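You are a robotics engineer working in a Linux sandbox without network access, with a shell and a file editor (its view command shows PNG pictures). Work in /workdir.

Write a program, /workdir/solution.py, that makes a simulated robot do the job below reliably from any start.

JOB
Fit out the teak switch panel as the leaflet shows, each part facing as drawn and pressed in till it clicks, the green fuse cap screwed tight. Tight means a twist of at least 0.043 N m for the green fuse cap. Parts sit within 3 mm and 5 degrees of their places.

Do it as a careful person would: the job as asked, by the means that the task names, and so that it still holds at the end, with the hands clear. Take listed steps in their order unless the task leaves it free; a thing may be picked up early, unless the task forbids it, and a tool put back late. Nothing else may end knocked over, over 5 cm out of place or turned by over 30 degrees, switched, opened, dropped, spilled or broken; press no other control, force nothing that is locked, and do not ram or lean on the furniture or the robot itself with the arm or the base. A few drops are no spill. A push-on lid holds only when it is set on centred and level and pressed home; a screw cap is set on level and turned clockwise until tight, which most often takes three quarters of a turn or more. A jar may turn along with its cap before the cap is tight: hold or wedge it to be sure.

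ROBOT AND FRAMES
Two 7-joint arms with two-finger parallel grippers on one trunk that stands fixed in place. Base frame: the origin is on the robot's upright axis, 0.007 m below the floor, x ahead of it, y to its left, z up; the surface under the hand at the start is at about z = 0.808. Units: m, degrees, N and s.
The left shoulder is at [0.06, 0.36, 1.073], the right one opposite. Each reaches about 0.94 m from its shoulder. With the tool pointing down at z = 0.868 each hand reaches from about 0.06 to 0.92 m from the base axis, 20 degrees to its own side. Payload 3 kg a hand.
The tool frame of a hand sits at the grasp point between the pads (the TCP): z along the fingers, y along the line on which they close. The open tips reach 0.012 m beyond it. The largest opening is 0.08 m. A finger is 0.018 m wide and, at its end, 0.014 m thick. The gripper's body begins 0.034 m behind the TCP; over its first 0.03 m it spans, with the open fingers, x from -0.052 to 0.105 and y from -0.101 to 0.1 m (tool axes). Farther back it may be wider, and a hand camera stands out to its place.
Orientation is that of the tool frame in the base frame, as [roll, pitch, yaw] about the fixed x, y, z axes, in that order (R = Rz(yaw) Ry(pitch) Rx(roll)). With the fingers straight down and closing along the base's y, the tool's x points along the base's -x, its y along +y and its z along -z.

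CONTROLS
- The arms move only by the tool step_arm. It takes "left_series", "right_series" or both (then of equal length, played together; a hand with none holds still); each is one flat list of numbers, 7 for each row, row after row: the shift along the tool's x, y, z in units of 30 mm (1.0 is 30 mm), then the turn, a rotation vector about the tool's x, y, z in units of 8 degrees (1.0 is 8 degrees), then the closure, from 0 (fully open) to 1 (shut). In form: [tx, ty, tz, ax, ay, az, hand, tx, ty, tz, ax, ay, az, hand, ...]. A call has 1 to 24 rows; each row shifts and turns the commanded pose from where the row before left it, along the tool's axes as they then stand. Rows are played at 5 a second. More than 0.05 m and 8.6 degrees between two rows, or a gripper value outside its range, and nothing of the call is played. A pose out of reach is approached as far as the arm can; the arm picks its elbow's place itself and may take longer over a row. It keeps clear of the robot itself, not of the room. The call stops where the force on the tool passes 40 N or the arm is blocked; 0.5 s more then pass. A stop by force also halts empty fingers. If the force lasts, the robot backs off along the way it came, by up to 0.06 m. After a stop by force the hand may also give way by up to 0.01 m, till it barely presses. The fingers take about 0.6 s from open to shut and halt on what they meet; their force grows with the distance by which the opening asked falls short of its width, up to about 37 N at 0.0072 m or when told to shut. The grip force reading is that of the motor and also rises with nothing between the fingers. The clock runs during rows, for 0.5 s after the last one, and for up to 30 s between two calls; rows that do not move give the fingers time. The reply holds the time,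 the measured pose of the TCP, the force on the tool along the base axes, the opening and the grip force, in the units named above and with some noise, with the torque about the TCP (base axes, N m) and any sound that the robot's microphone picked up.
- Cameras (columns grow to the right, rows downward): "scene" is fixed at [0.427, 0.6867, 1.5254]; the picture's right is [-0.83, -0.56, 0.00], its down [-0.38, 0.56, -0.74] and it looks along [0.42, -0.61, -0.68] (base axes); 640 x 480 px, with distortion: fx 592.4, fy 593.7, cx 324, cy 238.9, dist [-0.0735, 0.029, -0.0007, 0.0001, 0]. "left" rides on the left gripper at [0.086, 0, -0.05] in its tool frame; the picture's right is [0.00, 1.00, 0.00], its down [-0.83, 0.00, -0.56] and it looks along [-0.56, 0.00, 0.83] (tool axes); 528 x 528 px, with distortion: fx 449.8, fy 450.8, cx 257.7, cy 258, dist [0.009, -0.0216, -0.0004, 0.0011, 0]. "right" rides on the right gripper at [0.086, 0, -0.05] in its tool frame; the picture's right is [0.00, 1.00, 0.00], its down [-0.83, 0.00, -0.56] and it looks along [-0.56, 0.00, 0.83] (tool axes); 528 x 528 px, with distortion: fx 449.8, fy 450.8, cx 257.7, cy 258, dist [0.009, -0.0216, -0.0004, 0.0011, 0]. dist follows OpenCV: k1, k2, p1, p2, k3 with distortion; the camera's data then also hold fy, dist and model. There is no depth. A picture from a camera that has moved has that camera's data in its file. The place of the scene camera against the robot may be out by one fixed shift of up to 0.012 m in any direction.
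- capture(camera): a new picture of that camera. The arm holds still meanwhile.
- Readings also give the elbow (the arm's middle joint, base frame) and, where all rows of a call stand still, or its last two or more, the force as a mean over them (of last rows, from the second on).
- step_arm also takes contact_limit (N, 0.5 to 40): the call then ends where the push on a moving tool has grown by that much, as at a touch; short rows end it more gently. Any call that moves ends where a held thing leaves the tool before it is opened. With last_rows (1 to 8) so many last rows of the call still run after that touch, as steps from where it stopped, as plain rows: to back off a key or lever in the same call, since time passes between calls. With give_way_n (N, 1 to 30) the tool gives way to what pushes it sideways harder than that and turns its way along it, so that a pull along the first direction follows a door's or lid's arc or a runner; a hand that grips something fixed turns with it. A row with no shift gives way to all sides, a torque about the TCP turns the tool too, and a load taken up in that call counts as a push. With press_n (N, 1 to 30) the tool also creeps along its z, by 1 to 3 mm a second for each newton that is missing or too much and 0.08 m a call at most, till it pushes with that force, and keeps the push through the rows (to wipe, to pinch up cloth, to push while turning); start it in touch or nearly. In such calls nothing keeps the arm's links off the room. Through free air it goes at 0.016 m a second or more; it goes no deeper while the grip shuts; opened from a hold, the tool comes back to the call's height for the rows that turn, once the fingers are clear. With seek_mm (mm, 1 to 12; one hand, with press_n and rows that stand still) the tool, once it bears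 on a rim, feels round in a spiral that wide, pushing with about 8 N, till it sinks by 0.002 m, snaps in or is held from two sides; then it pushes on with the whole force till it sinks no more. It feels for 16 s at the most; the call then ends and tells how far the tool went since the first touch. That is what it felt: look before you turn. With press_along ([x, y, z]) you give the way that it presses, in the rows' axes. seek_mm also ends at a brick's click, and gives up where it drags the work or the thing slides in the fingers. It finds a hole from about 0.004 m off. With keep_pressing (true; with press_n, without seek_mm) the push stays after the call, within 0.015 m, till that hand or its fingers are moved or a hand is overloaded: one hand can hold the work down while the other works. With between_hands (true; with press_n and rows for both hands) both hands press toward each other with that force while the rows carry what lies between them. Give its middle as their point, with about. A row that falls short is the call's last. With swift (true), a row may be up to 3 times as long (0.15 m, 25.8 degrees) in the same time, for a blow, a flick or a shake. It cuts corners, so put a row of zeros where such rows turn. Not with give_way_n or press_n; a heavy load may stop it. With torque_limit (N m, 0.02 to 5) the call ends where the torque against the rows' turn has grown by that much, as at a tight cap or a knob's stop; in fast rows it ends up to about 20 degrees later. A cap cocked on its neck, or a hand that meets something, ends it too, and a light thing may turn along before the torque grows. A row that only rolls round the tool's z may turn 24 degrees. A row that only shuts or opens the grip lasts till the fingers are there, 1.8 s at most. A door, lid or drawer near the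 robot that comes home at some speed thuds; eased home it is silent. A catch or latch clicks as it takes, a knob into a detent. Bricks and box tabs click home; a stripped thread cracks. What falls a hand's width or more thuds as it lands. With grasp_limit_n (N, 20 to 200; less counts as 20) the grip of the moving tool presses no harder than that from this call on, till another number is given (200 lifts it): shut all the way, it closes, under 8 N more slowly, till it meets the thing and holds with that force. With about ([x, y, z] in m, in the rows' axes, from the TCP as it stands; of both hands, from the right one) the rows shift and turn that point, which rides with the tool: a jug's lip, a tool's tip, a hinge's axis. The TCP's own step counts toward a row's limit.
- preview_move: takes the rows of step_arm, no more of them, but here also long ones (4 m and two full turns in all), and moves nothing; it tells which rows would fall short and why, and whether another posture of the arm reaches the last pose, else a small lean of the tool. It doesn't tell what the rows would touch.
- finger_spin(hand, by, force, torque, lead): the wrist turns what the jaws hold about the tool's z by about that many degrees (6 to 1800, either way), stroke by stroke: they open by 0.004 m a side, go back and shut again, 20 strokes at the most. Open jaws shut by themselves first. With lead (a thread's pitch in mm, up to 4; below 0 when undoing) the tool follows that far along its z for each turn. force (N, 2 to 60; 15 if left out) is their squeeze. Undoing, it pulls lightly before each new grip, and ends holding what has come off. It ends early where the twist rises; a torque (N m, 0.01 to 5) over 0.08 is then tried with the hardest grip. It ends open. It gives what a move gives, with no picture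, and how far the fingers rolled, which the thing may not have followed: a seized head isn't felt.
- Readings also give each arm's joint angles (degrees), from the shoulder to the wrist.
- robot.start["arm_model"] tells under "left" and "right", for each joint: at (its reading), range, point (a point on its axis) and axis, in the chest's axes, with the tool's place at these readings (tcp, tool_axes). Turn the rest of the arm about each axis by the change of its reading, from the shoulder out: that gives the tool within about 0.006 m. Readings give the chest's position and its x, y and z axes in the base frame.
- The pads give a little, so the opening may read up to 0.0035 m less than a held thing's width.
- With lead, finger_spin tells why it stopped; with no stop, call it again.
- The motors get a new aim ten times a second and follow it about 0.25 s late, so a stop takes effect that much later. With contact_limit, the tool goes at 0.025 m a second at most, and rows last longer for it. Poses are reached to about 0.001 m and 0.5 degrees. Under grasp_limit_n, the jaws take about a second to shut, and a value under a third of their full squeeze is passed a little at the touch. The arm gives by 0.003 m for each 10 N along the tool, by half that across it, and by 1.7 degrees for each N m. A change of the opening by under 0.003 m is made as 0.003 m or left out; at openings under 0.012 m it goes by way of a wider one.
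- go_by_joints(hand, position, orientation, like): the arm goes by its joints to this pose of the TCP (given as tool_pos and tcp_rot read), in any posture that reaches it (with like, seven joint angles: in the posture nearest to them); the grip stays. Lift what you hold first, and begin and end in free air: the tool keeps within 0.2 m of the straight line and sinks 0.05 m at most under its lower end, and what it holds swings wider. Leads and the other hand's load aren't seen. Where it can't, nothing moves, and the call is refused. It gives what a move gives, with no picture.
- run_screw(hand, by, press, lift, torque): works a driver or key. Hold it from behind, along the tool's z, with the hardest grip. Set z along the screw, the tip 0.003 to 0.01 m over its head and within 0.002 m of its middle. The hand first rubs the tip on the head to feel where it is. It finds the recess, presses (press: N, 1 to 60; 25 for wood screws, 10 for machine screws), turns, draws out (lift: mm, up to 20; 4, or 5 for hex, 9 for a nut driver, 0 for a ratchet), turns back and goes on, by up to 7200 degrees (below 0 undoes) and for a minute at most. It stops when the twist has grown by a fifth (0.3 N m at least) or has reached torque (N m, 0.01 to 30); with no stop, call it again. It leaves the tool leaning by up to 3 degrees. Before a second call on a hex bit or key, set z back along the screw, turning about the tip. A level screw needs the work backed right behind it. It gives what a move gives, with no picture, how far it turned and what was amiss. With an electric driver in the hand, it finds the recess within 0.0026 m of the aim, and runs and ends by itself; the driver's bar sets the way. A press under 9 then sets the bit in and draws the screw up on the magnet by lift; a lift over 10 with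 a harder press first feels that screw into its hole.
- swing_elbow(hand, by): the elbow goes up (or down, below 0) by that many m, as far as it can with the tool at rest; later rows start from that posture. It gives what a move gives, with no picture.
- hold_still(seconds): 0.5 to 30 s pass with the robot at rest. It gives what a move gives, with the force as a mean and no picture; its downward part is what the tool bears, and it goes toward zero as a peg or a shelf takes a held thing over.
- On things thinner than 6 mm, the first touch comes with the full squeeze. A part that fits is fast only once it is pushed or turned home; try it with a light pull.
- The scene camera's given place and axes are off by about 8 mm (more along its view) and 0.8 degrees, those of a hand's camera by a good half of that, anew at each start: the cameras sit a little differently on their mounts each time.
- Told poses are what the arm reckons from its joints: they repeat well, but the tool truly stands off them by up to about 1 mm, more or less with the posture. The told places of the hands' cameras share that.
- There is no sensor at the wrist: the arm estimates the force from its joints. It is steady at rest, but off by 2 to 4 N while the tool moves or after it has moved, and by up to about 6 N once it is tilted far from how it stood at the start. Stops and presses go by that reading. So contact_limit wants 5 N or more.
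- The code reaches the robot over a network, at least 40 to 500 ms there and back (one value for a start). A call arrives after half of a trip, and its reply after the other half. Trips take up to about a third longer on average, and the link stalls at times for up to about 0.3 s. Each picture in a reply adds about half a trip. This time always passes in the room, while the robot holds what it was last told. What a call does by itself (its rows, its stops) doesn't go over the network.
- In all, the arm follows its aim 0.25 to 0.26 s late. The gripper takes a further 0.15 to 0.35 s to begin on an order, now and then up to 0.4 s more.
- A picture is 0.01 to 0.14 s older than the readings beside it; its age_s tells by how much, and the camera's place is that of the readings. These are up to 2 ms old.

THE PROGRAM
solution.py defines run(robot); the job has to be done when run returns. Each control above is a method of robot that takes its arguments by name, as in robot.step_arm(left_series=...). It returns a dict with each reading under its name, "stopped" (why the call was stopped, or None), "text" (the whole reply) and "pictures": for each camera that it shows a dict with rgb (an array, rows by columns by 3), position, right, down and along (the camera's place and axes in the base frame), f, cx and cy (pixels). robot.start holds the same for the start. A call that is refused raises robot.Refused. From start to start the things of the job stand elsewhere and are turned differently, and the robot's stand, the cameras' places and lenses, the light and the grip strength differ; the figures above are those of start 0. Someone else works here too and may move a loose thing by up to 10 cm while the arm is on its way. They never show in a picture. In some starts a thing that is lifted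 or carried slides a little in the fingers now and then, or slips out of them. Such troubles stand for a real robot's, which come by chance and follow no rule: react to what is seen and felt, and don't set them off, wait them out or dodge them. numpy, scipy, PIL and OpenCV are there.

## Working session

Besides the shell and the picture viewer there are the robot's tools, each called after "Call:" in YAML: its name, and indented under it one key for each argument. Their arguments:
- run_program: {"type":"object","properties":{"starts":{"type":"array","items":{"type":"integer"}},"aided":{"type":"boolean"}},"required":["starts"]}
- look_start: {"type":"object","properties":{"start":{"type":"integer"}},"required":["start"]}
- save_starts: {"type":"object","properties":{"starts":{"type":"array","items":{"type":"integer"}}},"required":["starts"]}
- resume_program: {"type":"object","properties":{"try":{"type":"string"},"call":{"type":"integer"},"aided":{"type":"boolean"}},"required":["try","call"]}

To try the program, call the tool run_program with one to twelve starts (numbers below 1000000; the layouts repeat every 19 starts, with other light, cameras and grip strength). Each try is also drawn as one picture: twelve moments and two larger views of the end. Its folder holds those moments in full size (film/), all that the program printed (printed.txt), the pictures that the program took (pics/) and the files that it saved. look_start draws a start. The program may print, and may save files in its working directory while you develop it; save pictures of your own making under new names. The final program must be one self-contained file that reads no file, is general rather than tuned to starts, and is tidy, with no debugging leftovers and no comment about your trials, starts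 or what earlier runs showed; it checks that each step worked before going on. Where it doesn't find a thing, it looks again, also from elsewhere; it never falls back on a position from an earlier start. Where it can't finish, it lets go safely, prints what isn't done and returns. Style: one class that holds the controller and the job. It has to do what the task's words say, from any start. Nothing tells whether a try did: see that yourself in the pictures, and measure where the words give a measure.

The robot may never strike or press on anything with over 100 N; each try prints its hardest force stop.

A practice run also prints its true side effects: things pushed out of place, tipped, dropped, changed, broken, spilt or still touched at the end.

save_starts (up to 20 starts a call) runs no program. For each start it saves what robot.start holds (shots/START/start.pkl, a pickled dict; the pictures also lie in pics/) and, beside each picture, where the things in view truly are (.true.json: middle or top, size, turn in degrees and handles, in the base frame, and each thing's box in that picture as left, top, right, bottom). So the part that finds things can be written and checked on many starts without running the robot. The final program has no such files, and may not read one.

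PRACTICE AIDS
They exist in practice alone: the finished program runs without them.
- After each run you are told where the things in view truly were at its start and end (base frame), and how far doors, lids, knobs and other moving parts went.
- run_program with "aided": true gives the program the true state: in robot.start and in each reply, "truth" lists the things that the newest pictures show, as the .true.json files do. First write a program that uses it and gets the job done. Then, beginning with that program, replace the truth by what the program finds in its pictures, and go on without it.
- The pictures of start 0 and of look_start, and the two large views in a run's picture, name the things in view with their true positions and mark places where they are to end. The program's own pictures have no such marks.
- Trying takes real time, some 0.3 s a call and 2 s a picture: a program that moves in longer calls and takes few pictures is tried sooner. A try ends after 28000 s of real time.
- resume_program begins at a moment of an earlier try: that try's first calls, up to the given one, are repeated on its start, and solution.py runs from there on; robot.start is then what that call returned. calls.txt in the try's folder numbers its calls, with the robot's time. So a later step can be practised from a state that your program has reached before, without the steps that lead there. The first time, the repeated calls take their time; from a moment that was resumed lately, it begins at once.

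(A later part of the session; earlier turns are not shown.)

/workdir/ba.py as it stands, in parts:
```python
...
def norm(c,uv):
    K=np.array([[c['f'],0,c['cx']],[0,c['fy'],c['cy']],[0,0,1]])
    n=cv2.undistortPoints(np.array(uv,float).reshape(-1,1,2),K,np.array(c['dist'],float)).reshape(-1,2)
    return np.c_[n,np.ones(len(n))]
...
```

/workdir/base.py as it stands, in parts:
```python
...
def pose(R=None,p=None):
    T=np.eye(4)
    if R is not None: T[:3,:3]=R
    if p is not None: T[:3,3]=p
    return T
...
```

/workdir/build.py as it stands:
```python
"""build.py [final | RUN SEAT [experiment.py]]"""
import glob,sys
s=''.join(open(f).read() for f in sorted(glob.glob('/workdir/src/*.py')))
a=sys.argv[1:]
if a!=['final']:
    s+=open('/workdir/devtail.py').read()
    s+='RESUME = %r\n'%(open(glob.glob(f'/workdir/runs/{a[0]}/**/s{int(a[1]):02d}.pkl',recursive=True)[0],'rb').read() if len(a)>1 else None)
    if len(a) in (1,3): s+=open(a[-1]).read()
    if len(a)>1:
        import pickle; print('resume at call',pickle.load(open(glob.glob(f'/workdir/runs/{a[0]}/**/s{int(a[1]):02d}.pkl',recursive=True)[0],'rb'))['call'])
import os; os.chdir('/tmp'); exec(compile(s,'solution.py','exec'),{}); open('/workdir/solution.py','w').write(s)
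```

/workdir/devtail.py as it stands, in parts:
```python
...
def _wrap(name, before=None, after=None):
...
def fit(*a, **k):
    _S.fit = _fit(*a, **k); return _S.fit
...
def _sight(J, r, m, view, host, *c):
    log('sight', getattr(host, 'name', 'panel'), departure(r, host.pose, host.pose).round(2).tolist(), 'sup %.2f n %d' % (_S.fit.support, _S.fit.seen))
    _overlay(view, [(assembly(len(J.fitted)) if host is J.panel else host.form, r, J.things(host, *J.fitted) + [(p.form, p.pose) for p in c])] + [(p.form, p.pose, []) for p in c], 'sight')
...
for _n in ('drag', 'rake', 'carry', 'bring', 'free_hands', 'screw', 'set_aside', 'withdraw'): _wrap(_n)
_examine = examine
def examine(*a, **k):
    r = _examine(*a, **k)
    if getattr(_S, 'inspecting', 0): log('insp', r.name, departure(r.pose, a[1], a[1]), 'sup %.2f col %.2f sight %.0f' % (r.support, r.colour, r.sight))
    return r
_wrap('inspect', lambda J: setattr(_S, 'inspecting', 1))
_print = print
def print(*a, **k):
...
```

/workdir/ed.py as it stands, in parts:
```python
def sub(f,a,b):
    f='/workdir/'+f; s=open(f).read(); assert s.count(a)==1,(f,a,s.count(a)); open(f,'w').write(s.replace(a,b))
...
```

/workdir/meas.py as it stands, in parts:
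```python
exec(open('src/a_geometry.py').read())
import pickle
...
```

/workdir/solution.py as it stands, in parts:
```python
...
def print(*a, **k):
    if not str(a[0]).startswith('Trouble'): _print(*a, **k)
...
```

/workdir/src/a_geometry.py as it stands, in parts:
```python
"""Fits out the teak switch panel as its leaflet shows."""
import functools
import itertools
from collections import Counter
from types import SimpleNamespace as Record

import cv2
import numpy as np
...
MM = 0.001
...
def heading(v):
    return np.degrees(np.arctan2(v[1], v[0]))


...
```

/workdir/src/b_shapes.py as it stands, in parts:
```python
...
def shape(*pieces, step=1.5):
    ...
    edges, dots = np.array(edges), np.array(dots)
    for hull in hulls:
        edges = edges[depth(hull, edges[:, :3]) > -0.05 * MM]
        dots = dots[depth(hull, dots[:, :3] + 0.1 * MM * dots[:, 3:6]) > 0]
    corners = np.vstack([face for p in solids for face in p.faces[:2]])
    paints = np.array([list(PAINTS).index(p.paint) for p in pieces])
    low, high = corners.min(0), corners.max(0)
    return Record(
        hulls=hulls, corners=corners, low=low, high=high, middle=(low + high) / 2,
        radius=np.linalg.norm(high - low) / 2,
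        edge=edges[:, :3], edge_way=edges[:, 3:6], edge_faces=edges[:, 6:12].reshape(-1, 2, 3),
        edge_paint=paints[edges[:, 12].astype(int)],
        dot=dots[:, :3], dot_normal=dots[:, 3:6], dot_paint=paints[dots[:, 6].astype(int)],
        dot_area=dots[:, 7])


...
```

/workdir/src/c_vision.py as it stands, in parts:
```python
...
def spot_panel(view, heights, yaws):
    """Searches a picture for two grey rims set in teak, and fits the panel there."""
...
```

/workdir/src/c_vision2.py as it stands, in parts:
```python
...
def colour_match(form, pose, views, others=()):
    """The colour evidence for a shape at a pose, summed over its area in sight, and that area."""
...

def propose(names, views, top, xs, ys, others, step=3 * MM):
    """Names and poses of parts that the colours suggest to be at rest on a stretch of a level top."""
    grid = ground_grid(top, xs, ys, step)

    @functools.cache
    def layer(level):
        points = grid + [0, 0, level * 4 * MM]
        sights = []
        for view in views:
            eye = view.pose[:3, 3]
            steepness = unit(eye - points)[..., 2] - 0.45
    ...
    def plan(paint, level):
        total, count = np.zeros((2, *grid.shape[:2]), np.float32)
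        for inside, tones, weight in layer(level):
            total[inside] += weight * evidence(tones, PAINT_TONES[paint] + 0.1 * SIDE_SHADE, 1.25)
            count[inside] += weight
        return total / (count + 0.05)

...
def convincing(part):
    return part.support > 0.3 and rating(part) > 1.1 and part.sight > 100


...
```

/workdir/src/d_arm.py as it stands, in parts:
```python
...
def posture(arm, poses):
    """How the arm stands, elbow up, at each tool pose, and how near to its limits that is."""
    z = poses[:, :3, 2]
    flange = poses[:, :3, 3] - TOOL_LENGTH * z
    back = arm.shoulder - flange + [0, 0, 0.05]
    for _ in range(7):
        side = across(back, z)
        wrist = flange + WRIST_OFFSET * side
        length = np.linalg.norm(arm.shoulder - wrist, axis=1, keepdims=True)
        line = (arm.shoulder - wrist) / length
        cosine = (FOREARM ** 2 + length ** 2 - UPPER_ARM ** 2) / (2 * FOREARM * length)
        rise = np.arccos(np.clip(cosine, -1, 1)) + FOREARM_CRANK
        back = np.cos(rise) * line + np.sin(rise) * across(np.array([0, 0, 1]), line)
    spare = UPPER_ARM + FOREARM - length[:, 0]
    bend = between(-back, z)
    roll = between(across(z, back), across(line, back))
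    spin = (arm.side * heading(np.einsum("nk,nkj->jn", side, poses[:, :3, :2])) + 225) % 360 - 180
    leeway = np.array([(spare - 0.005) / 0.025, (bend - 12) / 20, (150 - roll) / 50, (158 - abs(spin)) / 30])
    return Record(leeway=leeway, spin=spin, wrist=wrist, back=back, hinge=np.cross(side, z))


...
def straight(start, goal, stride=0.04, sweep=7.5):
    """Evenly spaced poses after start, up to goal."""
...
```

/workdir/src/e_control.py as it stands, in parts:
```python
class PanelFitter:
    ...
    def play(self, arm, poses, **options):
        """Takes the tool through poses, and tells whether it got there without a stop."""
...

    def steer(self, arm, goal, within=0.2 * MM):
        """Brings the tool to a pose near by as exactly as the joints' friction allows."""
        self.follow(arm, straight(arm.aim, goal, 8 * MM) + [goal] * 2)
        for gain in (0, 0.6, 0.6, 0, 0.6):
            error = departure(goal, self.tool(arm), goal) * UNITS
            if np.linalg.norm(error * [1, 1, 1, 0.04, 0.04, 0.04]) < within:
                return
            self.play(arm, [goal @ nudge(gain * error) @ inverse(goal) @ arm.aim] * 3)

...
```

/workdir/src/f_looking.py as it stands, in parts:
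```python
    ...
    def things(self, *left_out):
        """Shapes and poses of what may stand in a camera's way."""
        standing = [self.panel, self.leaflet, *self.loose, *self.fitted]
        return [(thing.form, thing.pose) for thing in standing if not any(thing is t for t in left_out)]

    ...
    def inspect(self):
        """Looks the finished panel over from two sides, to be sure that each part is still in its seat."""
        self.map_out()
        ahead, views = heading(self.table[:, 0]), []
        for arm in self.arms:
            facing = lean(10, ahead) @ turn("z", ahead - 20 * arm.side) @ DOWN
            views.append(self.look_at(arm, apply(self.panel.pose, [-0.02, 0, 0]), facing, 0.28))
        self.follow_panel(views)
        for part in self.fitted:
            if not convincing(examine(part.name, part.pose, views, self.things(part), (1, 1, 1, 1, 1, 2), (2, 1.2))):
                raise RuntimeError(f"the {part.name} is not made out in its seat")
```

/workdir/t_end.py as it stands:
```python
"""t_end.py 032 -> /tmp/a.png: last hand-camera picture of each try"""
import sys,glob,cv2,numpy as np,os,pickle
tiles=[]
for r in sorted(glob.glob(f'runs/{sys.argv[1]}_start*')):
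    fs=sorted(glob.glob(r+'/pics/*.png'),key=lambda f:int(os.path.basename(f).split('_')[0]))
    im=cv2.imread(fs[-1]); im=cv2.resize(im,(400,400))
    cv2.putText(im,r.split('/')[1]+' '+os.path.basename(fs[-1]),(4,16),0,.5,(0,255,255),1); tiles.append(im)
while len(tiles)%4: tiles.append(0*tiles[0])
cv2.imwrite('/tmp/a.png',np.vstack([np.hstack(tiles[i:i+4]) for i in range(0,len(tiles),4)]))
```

```bash
cd /workdir && python - <<'E'
from ed import *
sub('src/f_looking.py','''            if not convincing(examine(part.name, part.pose, views, self.things(part), (1, 1, 1, 1, 1, 2), (2, 1.2))):
''','''            colour, sight = colour_match(part.form, part.pose, views, self.things(part))
            if colour <= -0.3 * sight:
''')
s=open('devtail.py').read(); a=s.index('_examine = examine'); b=s.index("_print = print"); open('devtail.py','w').write(s[:a]+"_wrap('inspect')\n"+s[b:])
E
cat src/c_vision.py; sed -n 175,260p src/c_vision2.py; python build.py final; awk 'length>120' solution.py | wc -l; wc solution.py
```

```text
# Pictures.

PATCH = 10
ASKEW = (4, 4, 4, 10, 10, 10)


def camera_pose(picture):
    u, _, v = np.linalg.svd(np.transpose([picture["right"], picture["down"], picture["along"]]))
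    return rigid(u @ v, picture["position"])


def project(view, points):
    """The pixels of points, and whether they fall inside the picture."""
    p = (points - view.pose[:3, 3]) @ view.pose[:3, :3]
    z = np.maximum(p[..., 2], 0.01)
    x, y = np.clip(p[..., 0] / z, -1, 1), np.clip(p[..., 1] / z, -1, 1)
    k1, k2, p1, p2, k3 = view.dist
    r = x * x + y * y
    gain = 1 + r * (k1 + r * (k2 + r * k3))
    u = view.fx * (x * gain + 2 * p1 * x * y + p2 * (r + 2 * x * x)) + view.cx
    v = view.fy * (y * gain + 2 * p2 * x * y + p1 * (r + 2 * y * y)) + view.cy
    rows, columns = view.rgb.shape[:2]
    inside = (z > 0.01) & (u > 2) & (u < columns - 3) & (v > 2) & (v < rows - 3)
    return np.stack([u, v], -1), inside


def sample(image, pixels):
    grid = pixels.reshape(-1, pixels.shape[-2], 2).astype(np.float32)
    values = cv2.remap(image, grid, None, cv2.INTER_LINEAR, borderMode=cv2.BORDER_REPLICATE)
    return values.reshape(pixels.shape[:-1] + image.shape[2:])


def hidden(points, eye, things):
    """Which points are covered, as seen from the eye, by any of the (shape, pose) pairs."""
    covered = np.zeros(len(points), bool)
    for form, pose in things:
        back = inverse(pose)
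        p, e = apply(back, points), apply(back, eye)
        off = np.linalg.norm(np.cross(form.middle - e, unit(p - e)), axis=1)
        near = np.flatnonzero(off < form.radius)
        for planes in form.hulls if len(near) else ():
            start = p[near] @ planes[:, :3].T + planes[:, 3] + 0.25 * MM
            slope = (e - p[near]) @ planes[:, :3].T + 1e-12
            t = -start / slope
            covered[near] |= np.where(slope < 0, t, 0).max(1) < np.where(slope > 0, t, 1).min(1)
    return covered


def visible_edges(form, pose, view, others):
    """Edge points in sight: their colours, places and pixels, and the picture normals that point off the piece."""
    eye = view.pose[:3, 3]
    sight = unit(apply(inverse(pose), eye) - form.edge)
    facing = np.einsum("nfk,nk->nf", form.edge_faces, sight) > 0
    fold = np.einsum("nk,nk->n", form.edge_faces[:, 0], form.edge_faces[:, 1])
    rounded = (fold > 0.8) & (fold < 0.999)
    points = apply(pose, form.edge)
    pixels, inside = project(view, points)
    index = np.flatnonzero(inside & facing.any(1) & ~(rounded & facing.all(1)))
    index = index[~hidden(points[index], eye, [(form, pose), *view.fingers, *others])]
    ahead = points[index] + 0.2 * MM * form.edge_way[index] @ pose[:3, :3].T
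    way = unit(project(view, ahead)[0] - pixels[index]) * np.where(facing[index, :1], 1, -1)
    faces = form.edge_faces[index, 1 - facing[index, 0]] @ pose[:3, :3].T
    return shaded(form.edge_paint[index], faces), points[index], pixels[index], way @ [[0, 1], [-1, 0]]


def edge_candidates(view, pixels, normals, reach, paints):
    """Offsets and strengths of the colour steps along each normal."""
    offsets = np.arange(-reach - 3, reach + 4.0)
    line = pixels[:, None] + offsets[:, None] * normals[:, None]
    along = np.c_[normals[:, 1], -normals[:, 0]][:, None]
    colours = sum(sample(view.rgb, line + k * along) for k in (-1.5, 0, 1.5)) / 3
    change = colours[:, 2:] - colours[:, :-2]
    change = np.linalg.norm(change - 0.4 * change.mean(-1, keepdims=True), axis=-1)
    before, here, after = change[:, 1:-3], change[:, 2:-2], change[:, 3:-1]
    peak = (here > before) & (here >= after)
    fine = 0.5 * (after - before) / np.where(peak, 2 * here - before - after + 1e-6, np.inf)
    contrast = here / (colours[:, 3:-3].mean(-1) + 40)
    strength = peak * contrast ** 2 / (contrast ** 2 + 0.07 ** 2)
    if view.tones is not None:
        inner = evidence(sample(view.tones, line[:, :-6]), paints[:, None], 1.7, view.close)
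        strength *= 0.62 + 0.38 * inner
    return offsets[3:-3] + fine, strength


def fit(form, pose, views, freedom, others=(), axes=None, reaches=(4, 1.5), expected=None):
    """Pulls a shape's edges onto the pictures' edges.

    freedom holds how far the shape may lie from where it is expected, in mm along and in degrees
    about the given axes. The result tells the pose, the share of edge points that found an edge,
    how many were in sight, and how sharply each of the six directions was measured.
    """
    prior = np.diag(1 / np.maximum(freedom, 1e-3) ** 2)
    axes = shift(*apply(pose, form.middle)) if axes is None else axes
    expected = pose if expected is None else expected
    result = Record(pose=pose, support=0.0, seen=0, sharpness=np.zeros((6, 6)))
    for reach in reaches:
        gone = departure(pose, expected, axes)
        lines = []
        for view in views:
            paints, points, pixels, normals = visible_edges(form, pose, view, others)
            if len(points) < 8:
                continue
            moves = [np.broadcast_to(a, points.shape) for a in axes[:3, :3].T]
            moves += [np.cross(a, points - axes[:3, 3]) for a in axes[:3, :3].T]
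            moved = project(view, points + np.array(moves) * UNITS[:, None, None] / 10)[0]
            slopes = 10 * ((moved - pixels) * normals).sum(-1).T
            scale = MM * view.fx / np.linalg.norm(points.mean(0) - view.pose[:3, 3])
            span, blur = max(reach * scale, 2.5), max(0.27 * scale, 0.8)
            found = edge_candidates(view, pixels, normals, int(span + 2), paints)
            lines.append((slopes, span, blur, *found))
        if not lines:
            break
        step = np.zeros(6)
        for share in np.linspace(1, 0, 8):
            sharpness, pull, support = np.zeros((6, 6)), np.zeros(6), []
            for slopes, span, blur, offsets, strength in lines:
                width = blur * (span / 2 / blur) ** share
                nearness = np.exp(-0.5 * ((offsets - (slopes @ step)[:, None]) / width) ** 2)
                weight = strength * nearness
                support.append(weight.max(1))
                weight /= (weight.sum(1, keepdims=True) + 0.25) * 6 * width ** 2
                sharpness += slopes.T @ (slopes * weight.sum(1)[:, None])
                pull += slopes.T @ (weight * offsets).sum(1)
            step = np.linalg.solve(sharpness + prior, pull - prior @ gone)
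        pose = axes @ nudge(step * UNITS) @ inverse(axes) @ pose
        support = np.concatenate(support)
        result = Record(pose=pose, support=support.mean(), seen=len(support), sharpness=sharpness)
    return result


def traced(form, pose, view):
    """How much of a shape's edge is in sight, and how much of that is found; edges that coincide count once."""
    paints, _, pixels, normals = visible_edges(form, pose, view, ())
    if len(pixels) == 0:
        return 0, 0
    offsets, strength = edge_candidates(view, pixels, normals, 4, paints)
    apart = pixels[:, None] - pixels
    alike = np.exp(-(apart * normals).sum(-1) ** 2 / 6 - (apart ** 2).sum(-1) / 100)
    share = 1 / alike.sum(1)
    return share.sum(), share @ (strength * np.exp(-offsets ** 2 / 5)).max(1)


def ground_grid(frame, x_range, y_range, step):
    """Points that cover a rectangle of a frame's xy plane."""
    x, y = np.meshgrid(np.arange(*x_range, step), np.arange(*y_range, step), indexing="ij")
    return apply(frame, np.stack([x, y, 0 * x], -1))


def stamp(points, weights, step):
    """A correlation kernel that holds weights at the given xy offsets."""
    cells = np.round(points[:, :2] / step).astype(int)
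    half = np.abs(cells).max(0)
    kernel = np.zeros(2 * half + 1, np.float32)
    np.add.at(kernel, tuple((cells + half).T), weights)
    return kernel


def spot_panel(view, heights, yaws):
    """Searches a picture for two grey rims set in teak, and fits the panel there."""
    up = PANEL.dot_normal[:, 2] > 0.9
    teak, rim = (up & (PANEL.dot_paint == list(PAINTS).index(p)) for p in ("teak", "body"))
    weights = teak / teak.sum() - rim / rim.sum()
    redness = np.clip(np.log((view.rgb[..., 0] + 8) / (view.rgb[..., 1] + 8)), 0, 0.4) - 0.2
    guesses = []
    for z in heights:
        grid = ground_grid(shift(z=z), (0.35, 1.1), (-0.5, 0.5), 3 * MM)
        pixels, inside = project(view, grid)
        plan = cv2.blur(sample(redness, pixels) * inside, (2, 2))
        for yaw in yaws:
            kernel = stamp(apply(turn("z", yaw), PANEL.dot), weights, 3 * MM)
            score = cv2.filter2D(plan, -1, kernel, borderType=cv2.BORDER_CONSTANT)
            best = np.unravel_index(score.argmax(), score.shape)
            guesses.append((score[best], shift(*grid[best]) @ turn("z", yaw)))
    guesses.sort(key=lambda guess: -guess[0])
    fits = [fit(PANEL, pose, [view], [15, 15, 15, 1.5, 1.5, 4], axes=pose, reaches=(6, 4, 2, 1.2))
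            for _, pose in guesses[:4]]
    return max(fits, key=lambda found: found.support)


def departure(pose, expected, axes):
    """How far a pose lies from the expected one, in mm along and degrees about the axes."""
    gone = inverse(axes) @ pose @ inverse(expected) @ axes
    return np.r_[gone[:3, 3], rotvec(gone[:3, :3])] / UNITS


def adjust_mount(mount, told, panel, sightings):
    """The camera mount and panel pose on which the sightings of the panel agree best."""
    def poses(v):
        return mount @ nudge(v[:6] * UNITS), panel @ nudge(v[6:] * UNITS)

    def misfit(v):
        camera, pose = poses(v)
        rows = [departure(camera, told, told) / [5, 5, 5, 0.5, 0.5, 0.5], np.degrees(pose[2, :2]) / 0.03]
        for tool, seen, weight in sightings:
            rows.append(weight @ departure(tool @ camera @ seen, pose, pose))
        return np.concatenate(rows)

    return poses(least_squares(misfit, np.zeros(12), loss="soft_l1", f_scale=2, diff_step=1e-4).x)




def backdrop(view, things):
    """Coarse maps of a picture: how far away the known things are, and where they look as they should."""
    points = np.vstack([apply(pose, form.dot) for form, pose in things])
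    models = np.vstack([shaded(form.dot_paint, form.dot_normal @ pose[:3, :3].T) for form, pose in things])
    pixels, inside = project(view, points)
    ranges = np.linalg.norm(points - view.pose[:3, 3], axis=1)
    order = np.flatnonzero(inside)[np.argsort(-ranges[inside])]
    maps = np.full((*np.array(view.rgb.shape[:2]) // PATCH + 1, 2), [np.inf, 0])
    if len(order):
        usual = evidence(sample(view.tones, pixels[order]), models[order], 1.3) > 0
        maps[tuple(pixels[order].astype(int).T[::-1] // PATCH)] = np.c_[ranges[order], usual]
    return maps


def novelty(points, normals, models, views, backdrops):
    """The colour evidence for points that the known things do not account for, and its weight."""
    total = weight = 0
    for view, maps in zip(views, backdrops):
        pixels, inside = project(view, points)
        patch = (pixels * inside[..., None]).astype(int) // PATCH
        behind, usual = np.moveaxis(maps[patch[..., 1], patch[..., 0]], -1, 0)
        sight = view.pose[:3, 3] - points
        ranges = np.linalg.norm(sight, axis=-1)
        slant = (sight * normals).sum(-1).clip(0) / ranges * (inside & (ranges < behind + 3 * MM))
        tones = sample(view.tones, pixels)
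        agreement = np.max([evidence(tones, model, 1.2) for model in models], axis=0)
        total, weight = total + slant * np.minimum(agreement, 1 - usual), weight + slant
    return total, weight


def unrest(surface, views, others):
    """How much the pictures disagree on the colours of a surface, as they do where something unknown stands."""
    colours, seen = [], []
    for view in views:
        pixels, inside = project(view, surface)
        inside[inside] = ~hidden(surface[inside] + [0, 0, MM], view.pose[:3, 3], others + view.fingers)
        tones = sample(cv2.GaussianBlur(view.tones, (0, 0), 2), pixels)
        colours.append(np.dstack([np.exp(tones[..., 0]), 0.25 * np.tanh(3 * tones[..., 1:])]))
        seen.append(cv2.erode(inside.astype(np.float32), np.ones((3, 3)))[..., None])
    colours, seen = np.array(colours), np.array(seen)
    share = seen / (seen.sum(0) + 1e-6)
    return cv2.blur(np.linalg.norm((colours - (colours * share).sum(0)) * share, axis=-1).sum(0), (7, 7))


def hunt(name, surface, views, others, chance):
    """Poses for a part that lies askew on a surface, spot after spot, by a random search on its colours."""
    form = SHAPES[name]
    backdrops = [backdrop(view, others) for view in views]
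    paints = [PAINT_TONES[paint] + shade * SIDE_SHADE for paint, count in Counter(form.dot_paint).items()
              if count > len(form.dot) / 5 for shade in (0.1, 0.7)]
    total, weight = novelty(surface + [0, 0, 8 * MM], UP, paints, views, backdrops)
    promise = (1 + cv2.blur(total / (weight + 1), (3, 3))) ** 2 * unrest(surface, views, others)
    some = chance.choice(len(form.dot), 100, replace=False)
    for _ in range(5):
        spot = surface.reshape(-1, 3)[promise.argmax()] + [0, 0, 10 * MM]
        promise[np.linalg.norm(surface - spot, axis=-1) < 0.04] = -1
        seeing = sorted(range(len(views)), key=lambda k: -unit(spot - views[k].pose[:3, 3]) @ views[k].pose[:3, 2])[:6]

        def score(poses):
            normals = form.dot_normal[some] @ poses[:, :3, :3].transpose(0, 2, 1)
            return novelty(apply_each(poses, form.dot[some]), normals, [shaded(form.dot_paint[some], normals)],
                           [views[k] for k in seeing], [backdrops[k] for k in seeing])[0].sum(1)

        poses = np.tile(shift(*spot), (8000, 1, 1))
        tumble = 0.15 if name == "cover frame" else 1
        poses[:, :3, :3] = Rotation.from_quat(chance.normal(0, [tumble, tumble, 1, 1], (len(poses), 4))).as_matrix()
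        poses[:, :3, 3] -= np.einsum("nij,nj->ni", poses[:, :3, :3], chance.choice(form.dot, len(poses)))
        for keep, size in zip(np.geomspace(200, 10, 24).astype(int), np.geomspace(7 * MM, MM, 24)):
            poses = poses[np.argsort(-score(poses))[:keep]]
            steps = chance.normal(0, size, (16, 6)) * chance.integers(2, size=(16, 6)) / np.repeat([1, form.radius], 3)
            trials = poses[:, None] @ np.array([np.eye(4), *map(nudge, steps)])
            poses = trials[range(keep), score(trials.reshape(-1, 4, 4)).reshape(keep, -1).argmax(1)]
        yield poses


3
  2077  13263 107038 solution.py
```

```bash
cd /workdir && awk 'length>120{print NR": "$0}' solution.py; cat > lint.py <<'E'
import ast,re,collections
s=open('solution.py').read(); t=ast.parse(s)
words=collections.Counter(re.findall(r'\w+',s))
for n in ast.walk(t):
    if isinstance(n,ast.FunctionDef):
        if words[n.name]<2 and n.name not in('run','__init__'): print('unused def',n.name)
        names=collections.Counter(x.id for x in ast.walk(n) if isinstance(x,ast.Name) and isinstance(x.ctx,ast.Load))
        for a in n.args.args:
            if not names[a.arg] and a.arg!='self': print('unused arg',n.name,a.arg)
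        for x in ast.walk(n):
            if isinstance(x,ast.Name) and isinstance(x.ctx,ast.Store) and not names[x.id] and x.id!='_': print('unused var',n.name,x.id)
        # defaults never passed
        pos=[a.arg for a in n.args.args if a.arg!='self']; nd=len(n.args.defaults)
        calls=[c for c in ast.walk(t) if isinstance(c,ast.Call) and getattr(c.func,'id',getattr(c.func,'attr',None))==n.name]
        for i in range(len(pos)-nd,len(pos)):
            if not any(len(c.args)>i or any(isinstance(a,ast.Starred) for a in c.args) or any(k.arg==pos[i] for k in c.keywords) for c in calls): print('default never passed',n.name,pos[i])
loads=collections.Counter(x.id for x in ast.walk(t) if isinstance(x,ast.Name) and isinstance(x.ctx,ast.Load))
for n in t.body:
    if isinstance(n,ast.Assign):
        for x in ast.walk(n.targets[0]):
            if isinstance(x,ast.Name) and not loads[x.id]: print('unused const',x.id)
    if isinstance(n,(ast.Import,ast.ImportFrom)):
        for a in n.names:
            if not loads[a.asname or a.name]: print('unused import',a.name)
attrs={x.attr for x in ast.walk(t) if isinstance(x,ast.Attribute) and isinstance(x.ctx,ast.Load)}
for c in ast.walk(t):
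    if isinstance(c,ast.Call) and getattr(c.func,'id','')=='Record':
        for k in c.keywords:
            if k.arg and k.arg not in attrs: print('unused field',k.arg)
L=s.split('\n')
for i,l in enumerate(L):
    b=0
    while l and i-b-1>=0 and not L[i-b-1]: b+=1
    if b>2 or (l.startswith(' ') and b>1): print('blank',i+1,b,l[:50])
    if re.match(r'def |class |@',l) and b!=2 and not L[i-b-1].startswith(('#','@')): print('blank',i+1,b,l[:50])
    if re.match(r'[A-Z#]',l) and b==1 and L[i-2].startswith('    ') and not L[i-2].startswith(' '*9): print('blank?',i+1,b,l[:50])
    if re.match(r'    (def |#)',l) and b!=1: print('blank',i+1,b,l[:50])
print([ (i+1,l.strip()[:90]) for i,l in enumerate(L) if '#' in l])
E
python lint.py
```

```text
797: # How the closing fingers may turn a part and push it aside, and what that costs: not at all, on the level, or tipping it.
1330:             found = max(spot_panel(view, pose[2, 3] + np.arange(-3, 4) * 6 * MM, heading(pose[:, 0]) + np.r_[-1.5, 0, 1.5]),
1865:             self.play(arm, straight(arm.aim, plan.motion @ arm.aim, 4 * MM), press_n=5, press_along=list(-arm.aim[2, :3]))
default never passed fit expected
default never passed propose step
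default never passed steer within
unused field low
unused field seen
unused field back
unused field seen
blank? 253 1 # The leaflet: the two rows from left to right, th
blank 524 0     def poses(v):
blank 613 0     def layer(level):
blank 626 0     def plan(paint, level):
[(18, '# Rigid motions, as 4 x 4 matrices.'), (92, "# Shapes, drawn in millimetres. A part's z points out of the panel and its x to the far si"), (93, '# its origin lies on the face that bears on the seat.'), (200, '# Lightness, redness and blueness of an upward face, as logarithms against the cream of th'), (201, '# cloth, and then the spread of each.'), (253, '# The leaflet: the two rows from left to right, the far row first.'), (337, '# Pictures.'), (788, '# The arms and hands.'), (797, '# How the closing fingers may turn a part and push it aside, and what that costs: not at a'), (897, '# The opening and the height at which fingertips press a part that is not pressed at its h'), (900, "# Where the left hand's camera is aimed on the table, and the tool's yaw and lean; the rig"), (979, "# Reliefs: maps of how high things stand, in the table's frame, one for each of the margin"), (1057, '# Moving.'), (1248, '# Looking.'), (1563, '# Planning.'), (1731, '# Handling parts.'), (1940, '# The job.')]
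```

```bash
cd /workdir && python - <<'E'
from ed import *
sub('src/a_geometry.py','"""Fits out the teak switch panel as its leaflet shows."""','''"""Fits out the teak switch panel as its leaflet shows.

The hand cameras are calibrated on the panel, and the loose parts are found by fitting their shapes
to pictures. In the leaflet's order, each part is picked up, set down for a new grip where it lies
the wrong way, measured in the fingers, fed into its seat and pressed till it clicks. The fuse cap
is screwed down last.
"""''')
sub('src/d_arm.py',"# How the closing fingers may turn a part and push it aside, and what that costs: not at all, on the level, or tipping it.",
"# How the closing fingers may turn a part and push it aside, and what that costs:\n# not at all, on the level, or tipping it.")
sub('src/f_looking.py',"""            found = max(spot_panel(view, pose[2, 3] + np.arange(-3, 4) * 6 * MM, heading(pose[:, 0]) + np.r_[-1.5, 0, 1.5]),
""","""            heights, yaws = pose[2, 3] + np.arange(-3, 4) * 6 * MM, heading(pose[:, 0]) + np.r_[-1.5, 0, 1.5]
            found = max(spot_panel(view, heights, yaws),
""")
sub('src/h_job.py',"""            self.play(arm, straight(arm.aim, plan.motion @ arm.aim, 4 * MM), press_n=5, press_along=list(-arm.aim[2, :3]))
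""","""            self.play(arm, straight(arm.aim, plan.motion @ arm.aim, 4 * MM),
                      press_n=5, press_along=list(-arm.aim[2, :3]))
""")
sub('src/c_vision.py',"reaches=(4, 1.5), expected=None):","reaches=(4, 1.5)):")
sub('src/c_vision.py',"    expected = pose if expected is None else expected\n","    expected = pose\n")
sub('src/c_vision.py',"""found an edge,
    how many were in sight, and how sharply""","""found an edge,
    and how sharply""")
sub('src/c_vision.py',"support=0.0, seen=0, ","support=0.0, ")
sub('src/c_vision.py',"seen=len(support), ","")
sub('devtail.py',"'sup %.2f n %d' % (_S.fit.support, _S.fit.seen)","'sup %.2f' % _S.fit.support")
sub('src/c_vision2.py',"""others, step=3 * MM):
    \"\"\"Names and poses of parts that the colours suggest to be at rest on a stretch of a level top.\"\"\"
""","""others):
    \"\"\"Names and poses of parts that the colours suggest to be at rest on a stretch of a level top.\"\"\"
    step = 3 * MM
""")
sub('src/e_control.py',"def steer(self, arm, goal, within=0.2 * MM):","def steer(self, arm, goal):")
sub('src/e_control.py',"0.04, 0.04, 0.04]) < within:","0.04, 0.04, 0.04]) < 0.2 * MM:")
sub('src/d_arm.py',"wrist=wrist, back=back, hinge","wrist=wrist, hinge")
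sub('src/b_shapes.py',"""corners=corners, low=low, high=high, middle=(low + high) / 2,
        radius=np.linalg.norm(high - low) / 2,""","""corners=corners, high=high, middle=(low + high) / 2, radius=np.linalg.norm(high - low) / 2,""")
E
python build.py final && python lint.py | head -8 | cut -c1-150; awk 'length>120' solution.py | wc -l; grep -n -E "open\(|pickle|truth|import os|\.low\b|\.seen\b" solution.py; sed -n 795,806p solution.py; cp solution.py final_a.py
```

```text
blank? 258 1 # The leaflet: the two rows from left to right, th
blank 529 0     def poses(v):
blank 619 0     def layer(level):
blank 632 0     def plan(paint, level):
[(24, '# Rigid motions, as 4 x 4 matrices.'), (98, "# Shapes, drawn in millimetres. A part's z points out of the panel and its x to the far si"), (99,
0

DOWN = np.diag([-1.0, 1.0, -1.0, 1.0])
UP = np.array([0, 0, 1])
OPEN = 0.08
REACH = 0.95
TWIST = 0.065
ATTEMPTS = 12
PLAY = 9 * MM
# How the closing fingers may turn a part and push it aside, and what that costs:
# not at all, on the level, or tipping it.
NUDGES = ([(np.eye(4), 0, 0)],
          [(turn("z", twist), aside * MM, 2 * abs(twist) ** 0.5 + abs(aside) / 2)
```

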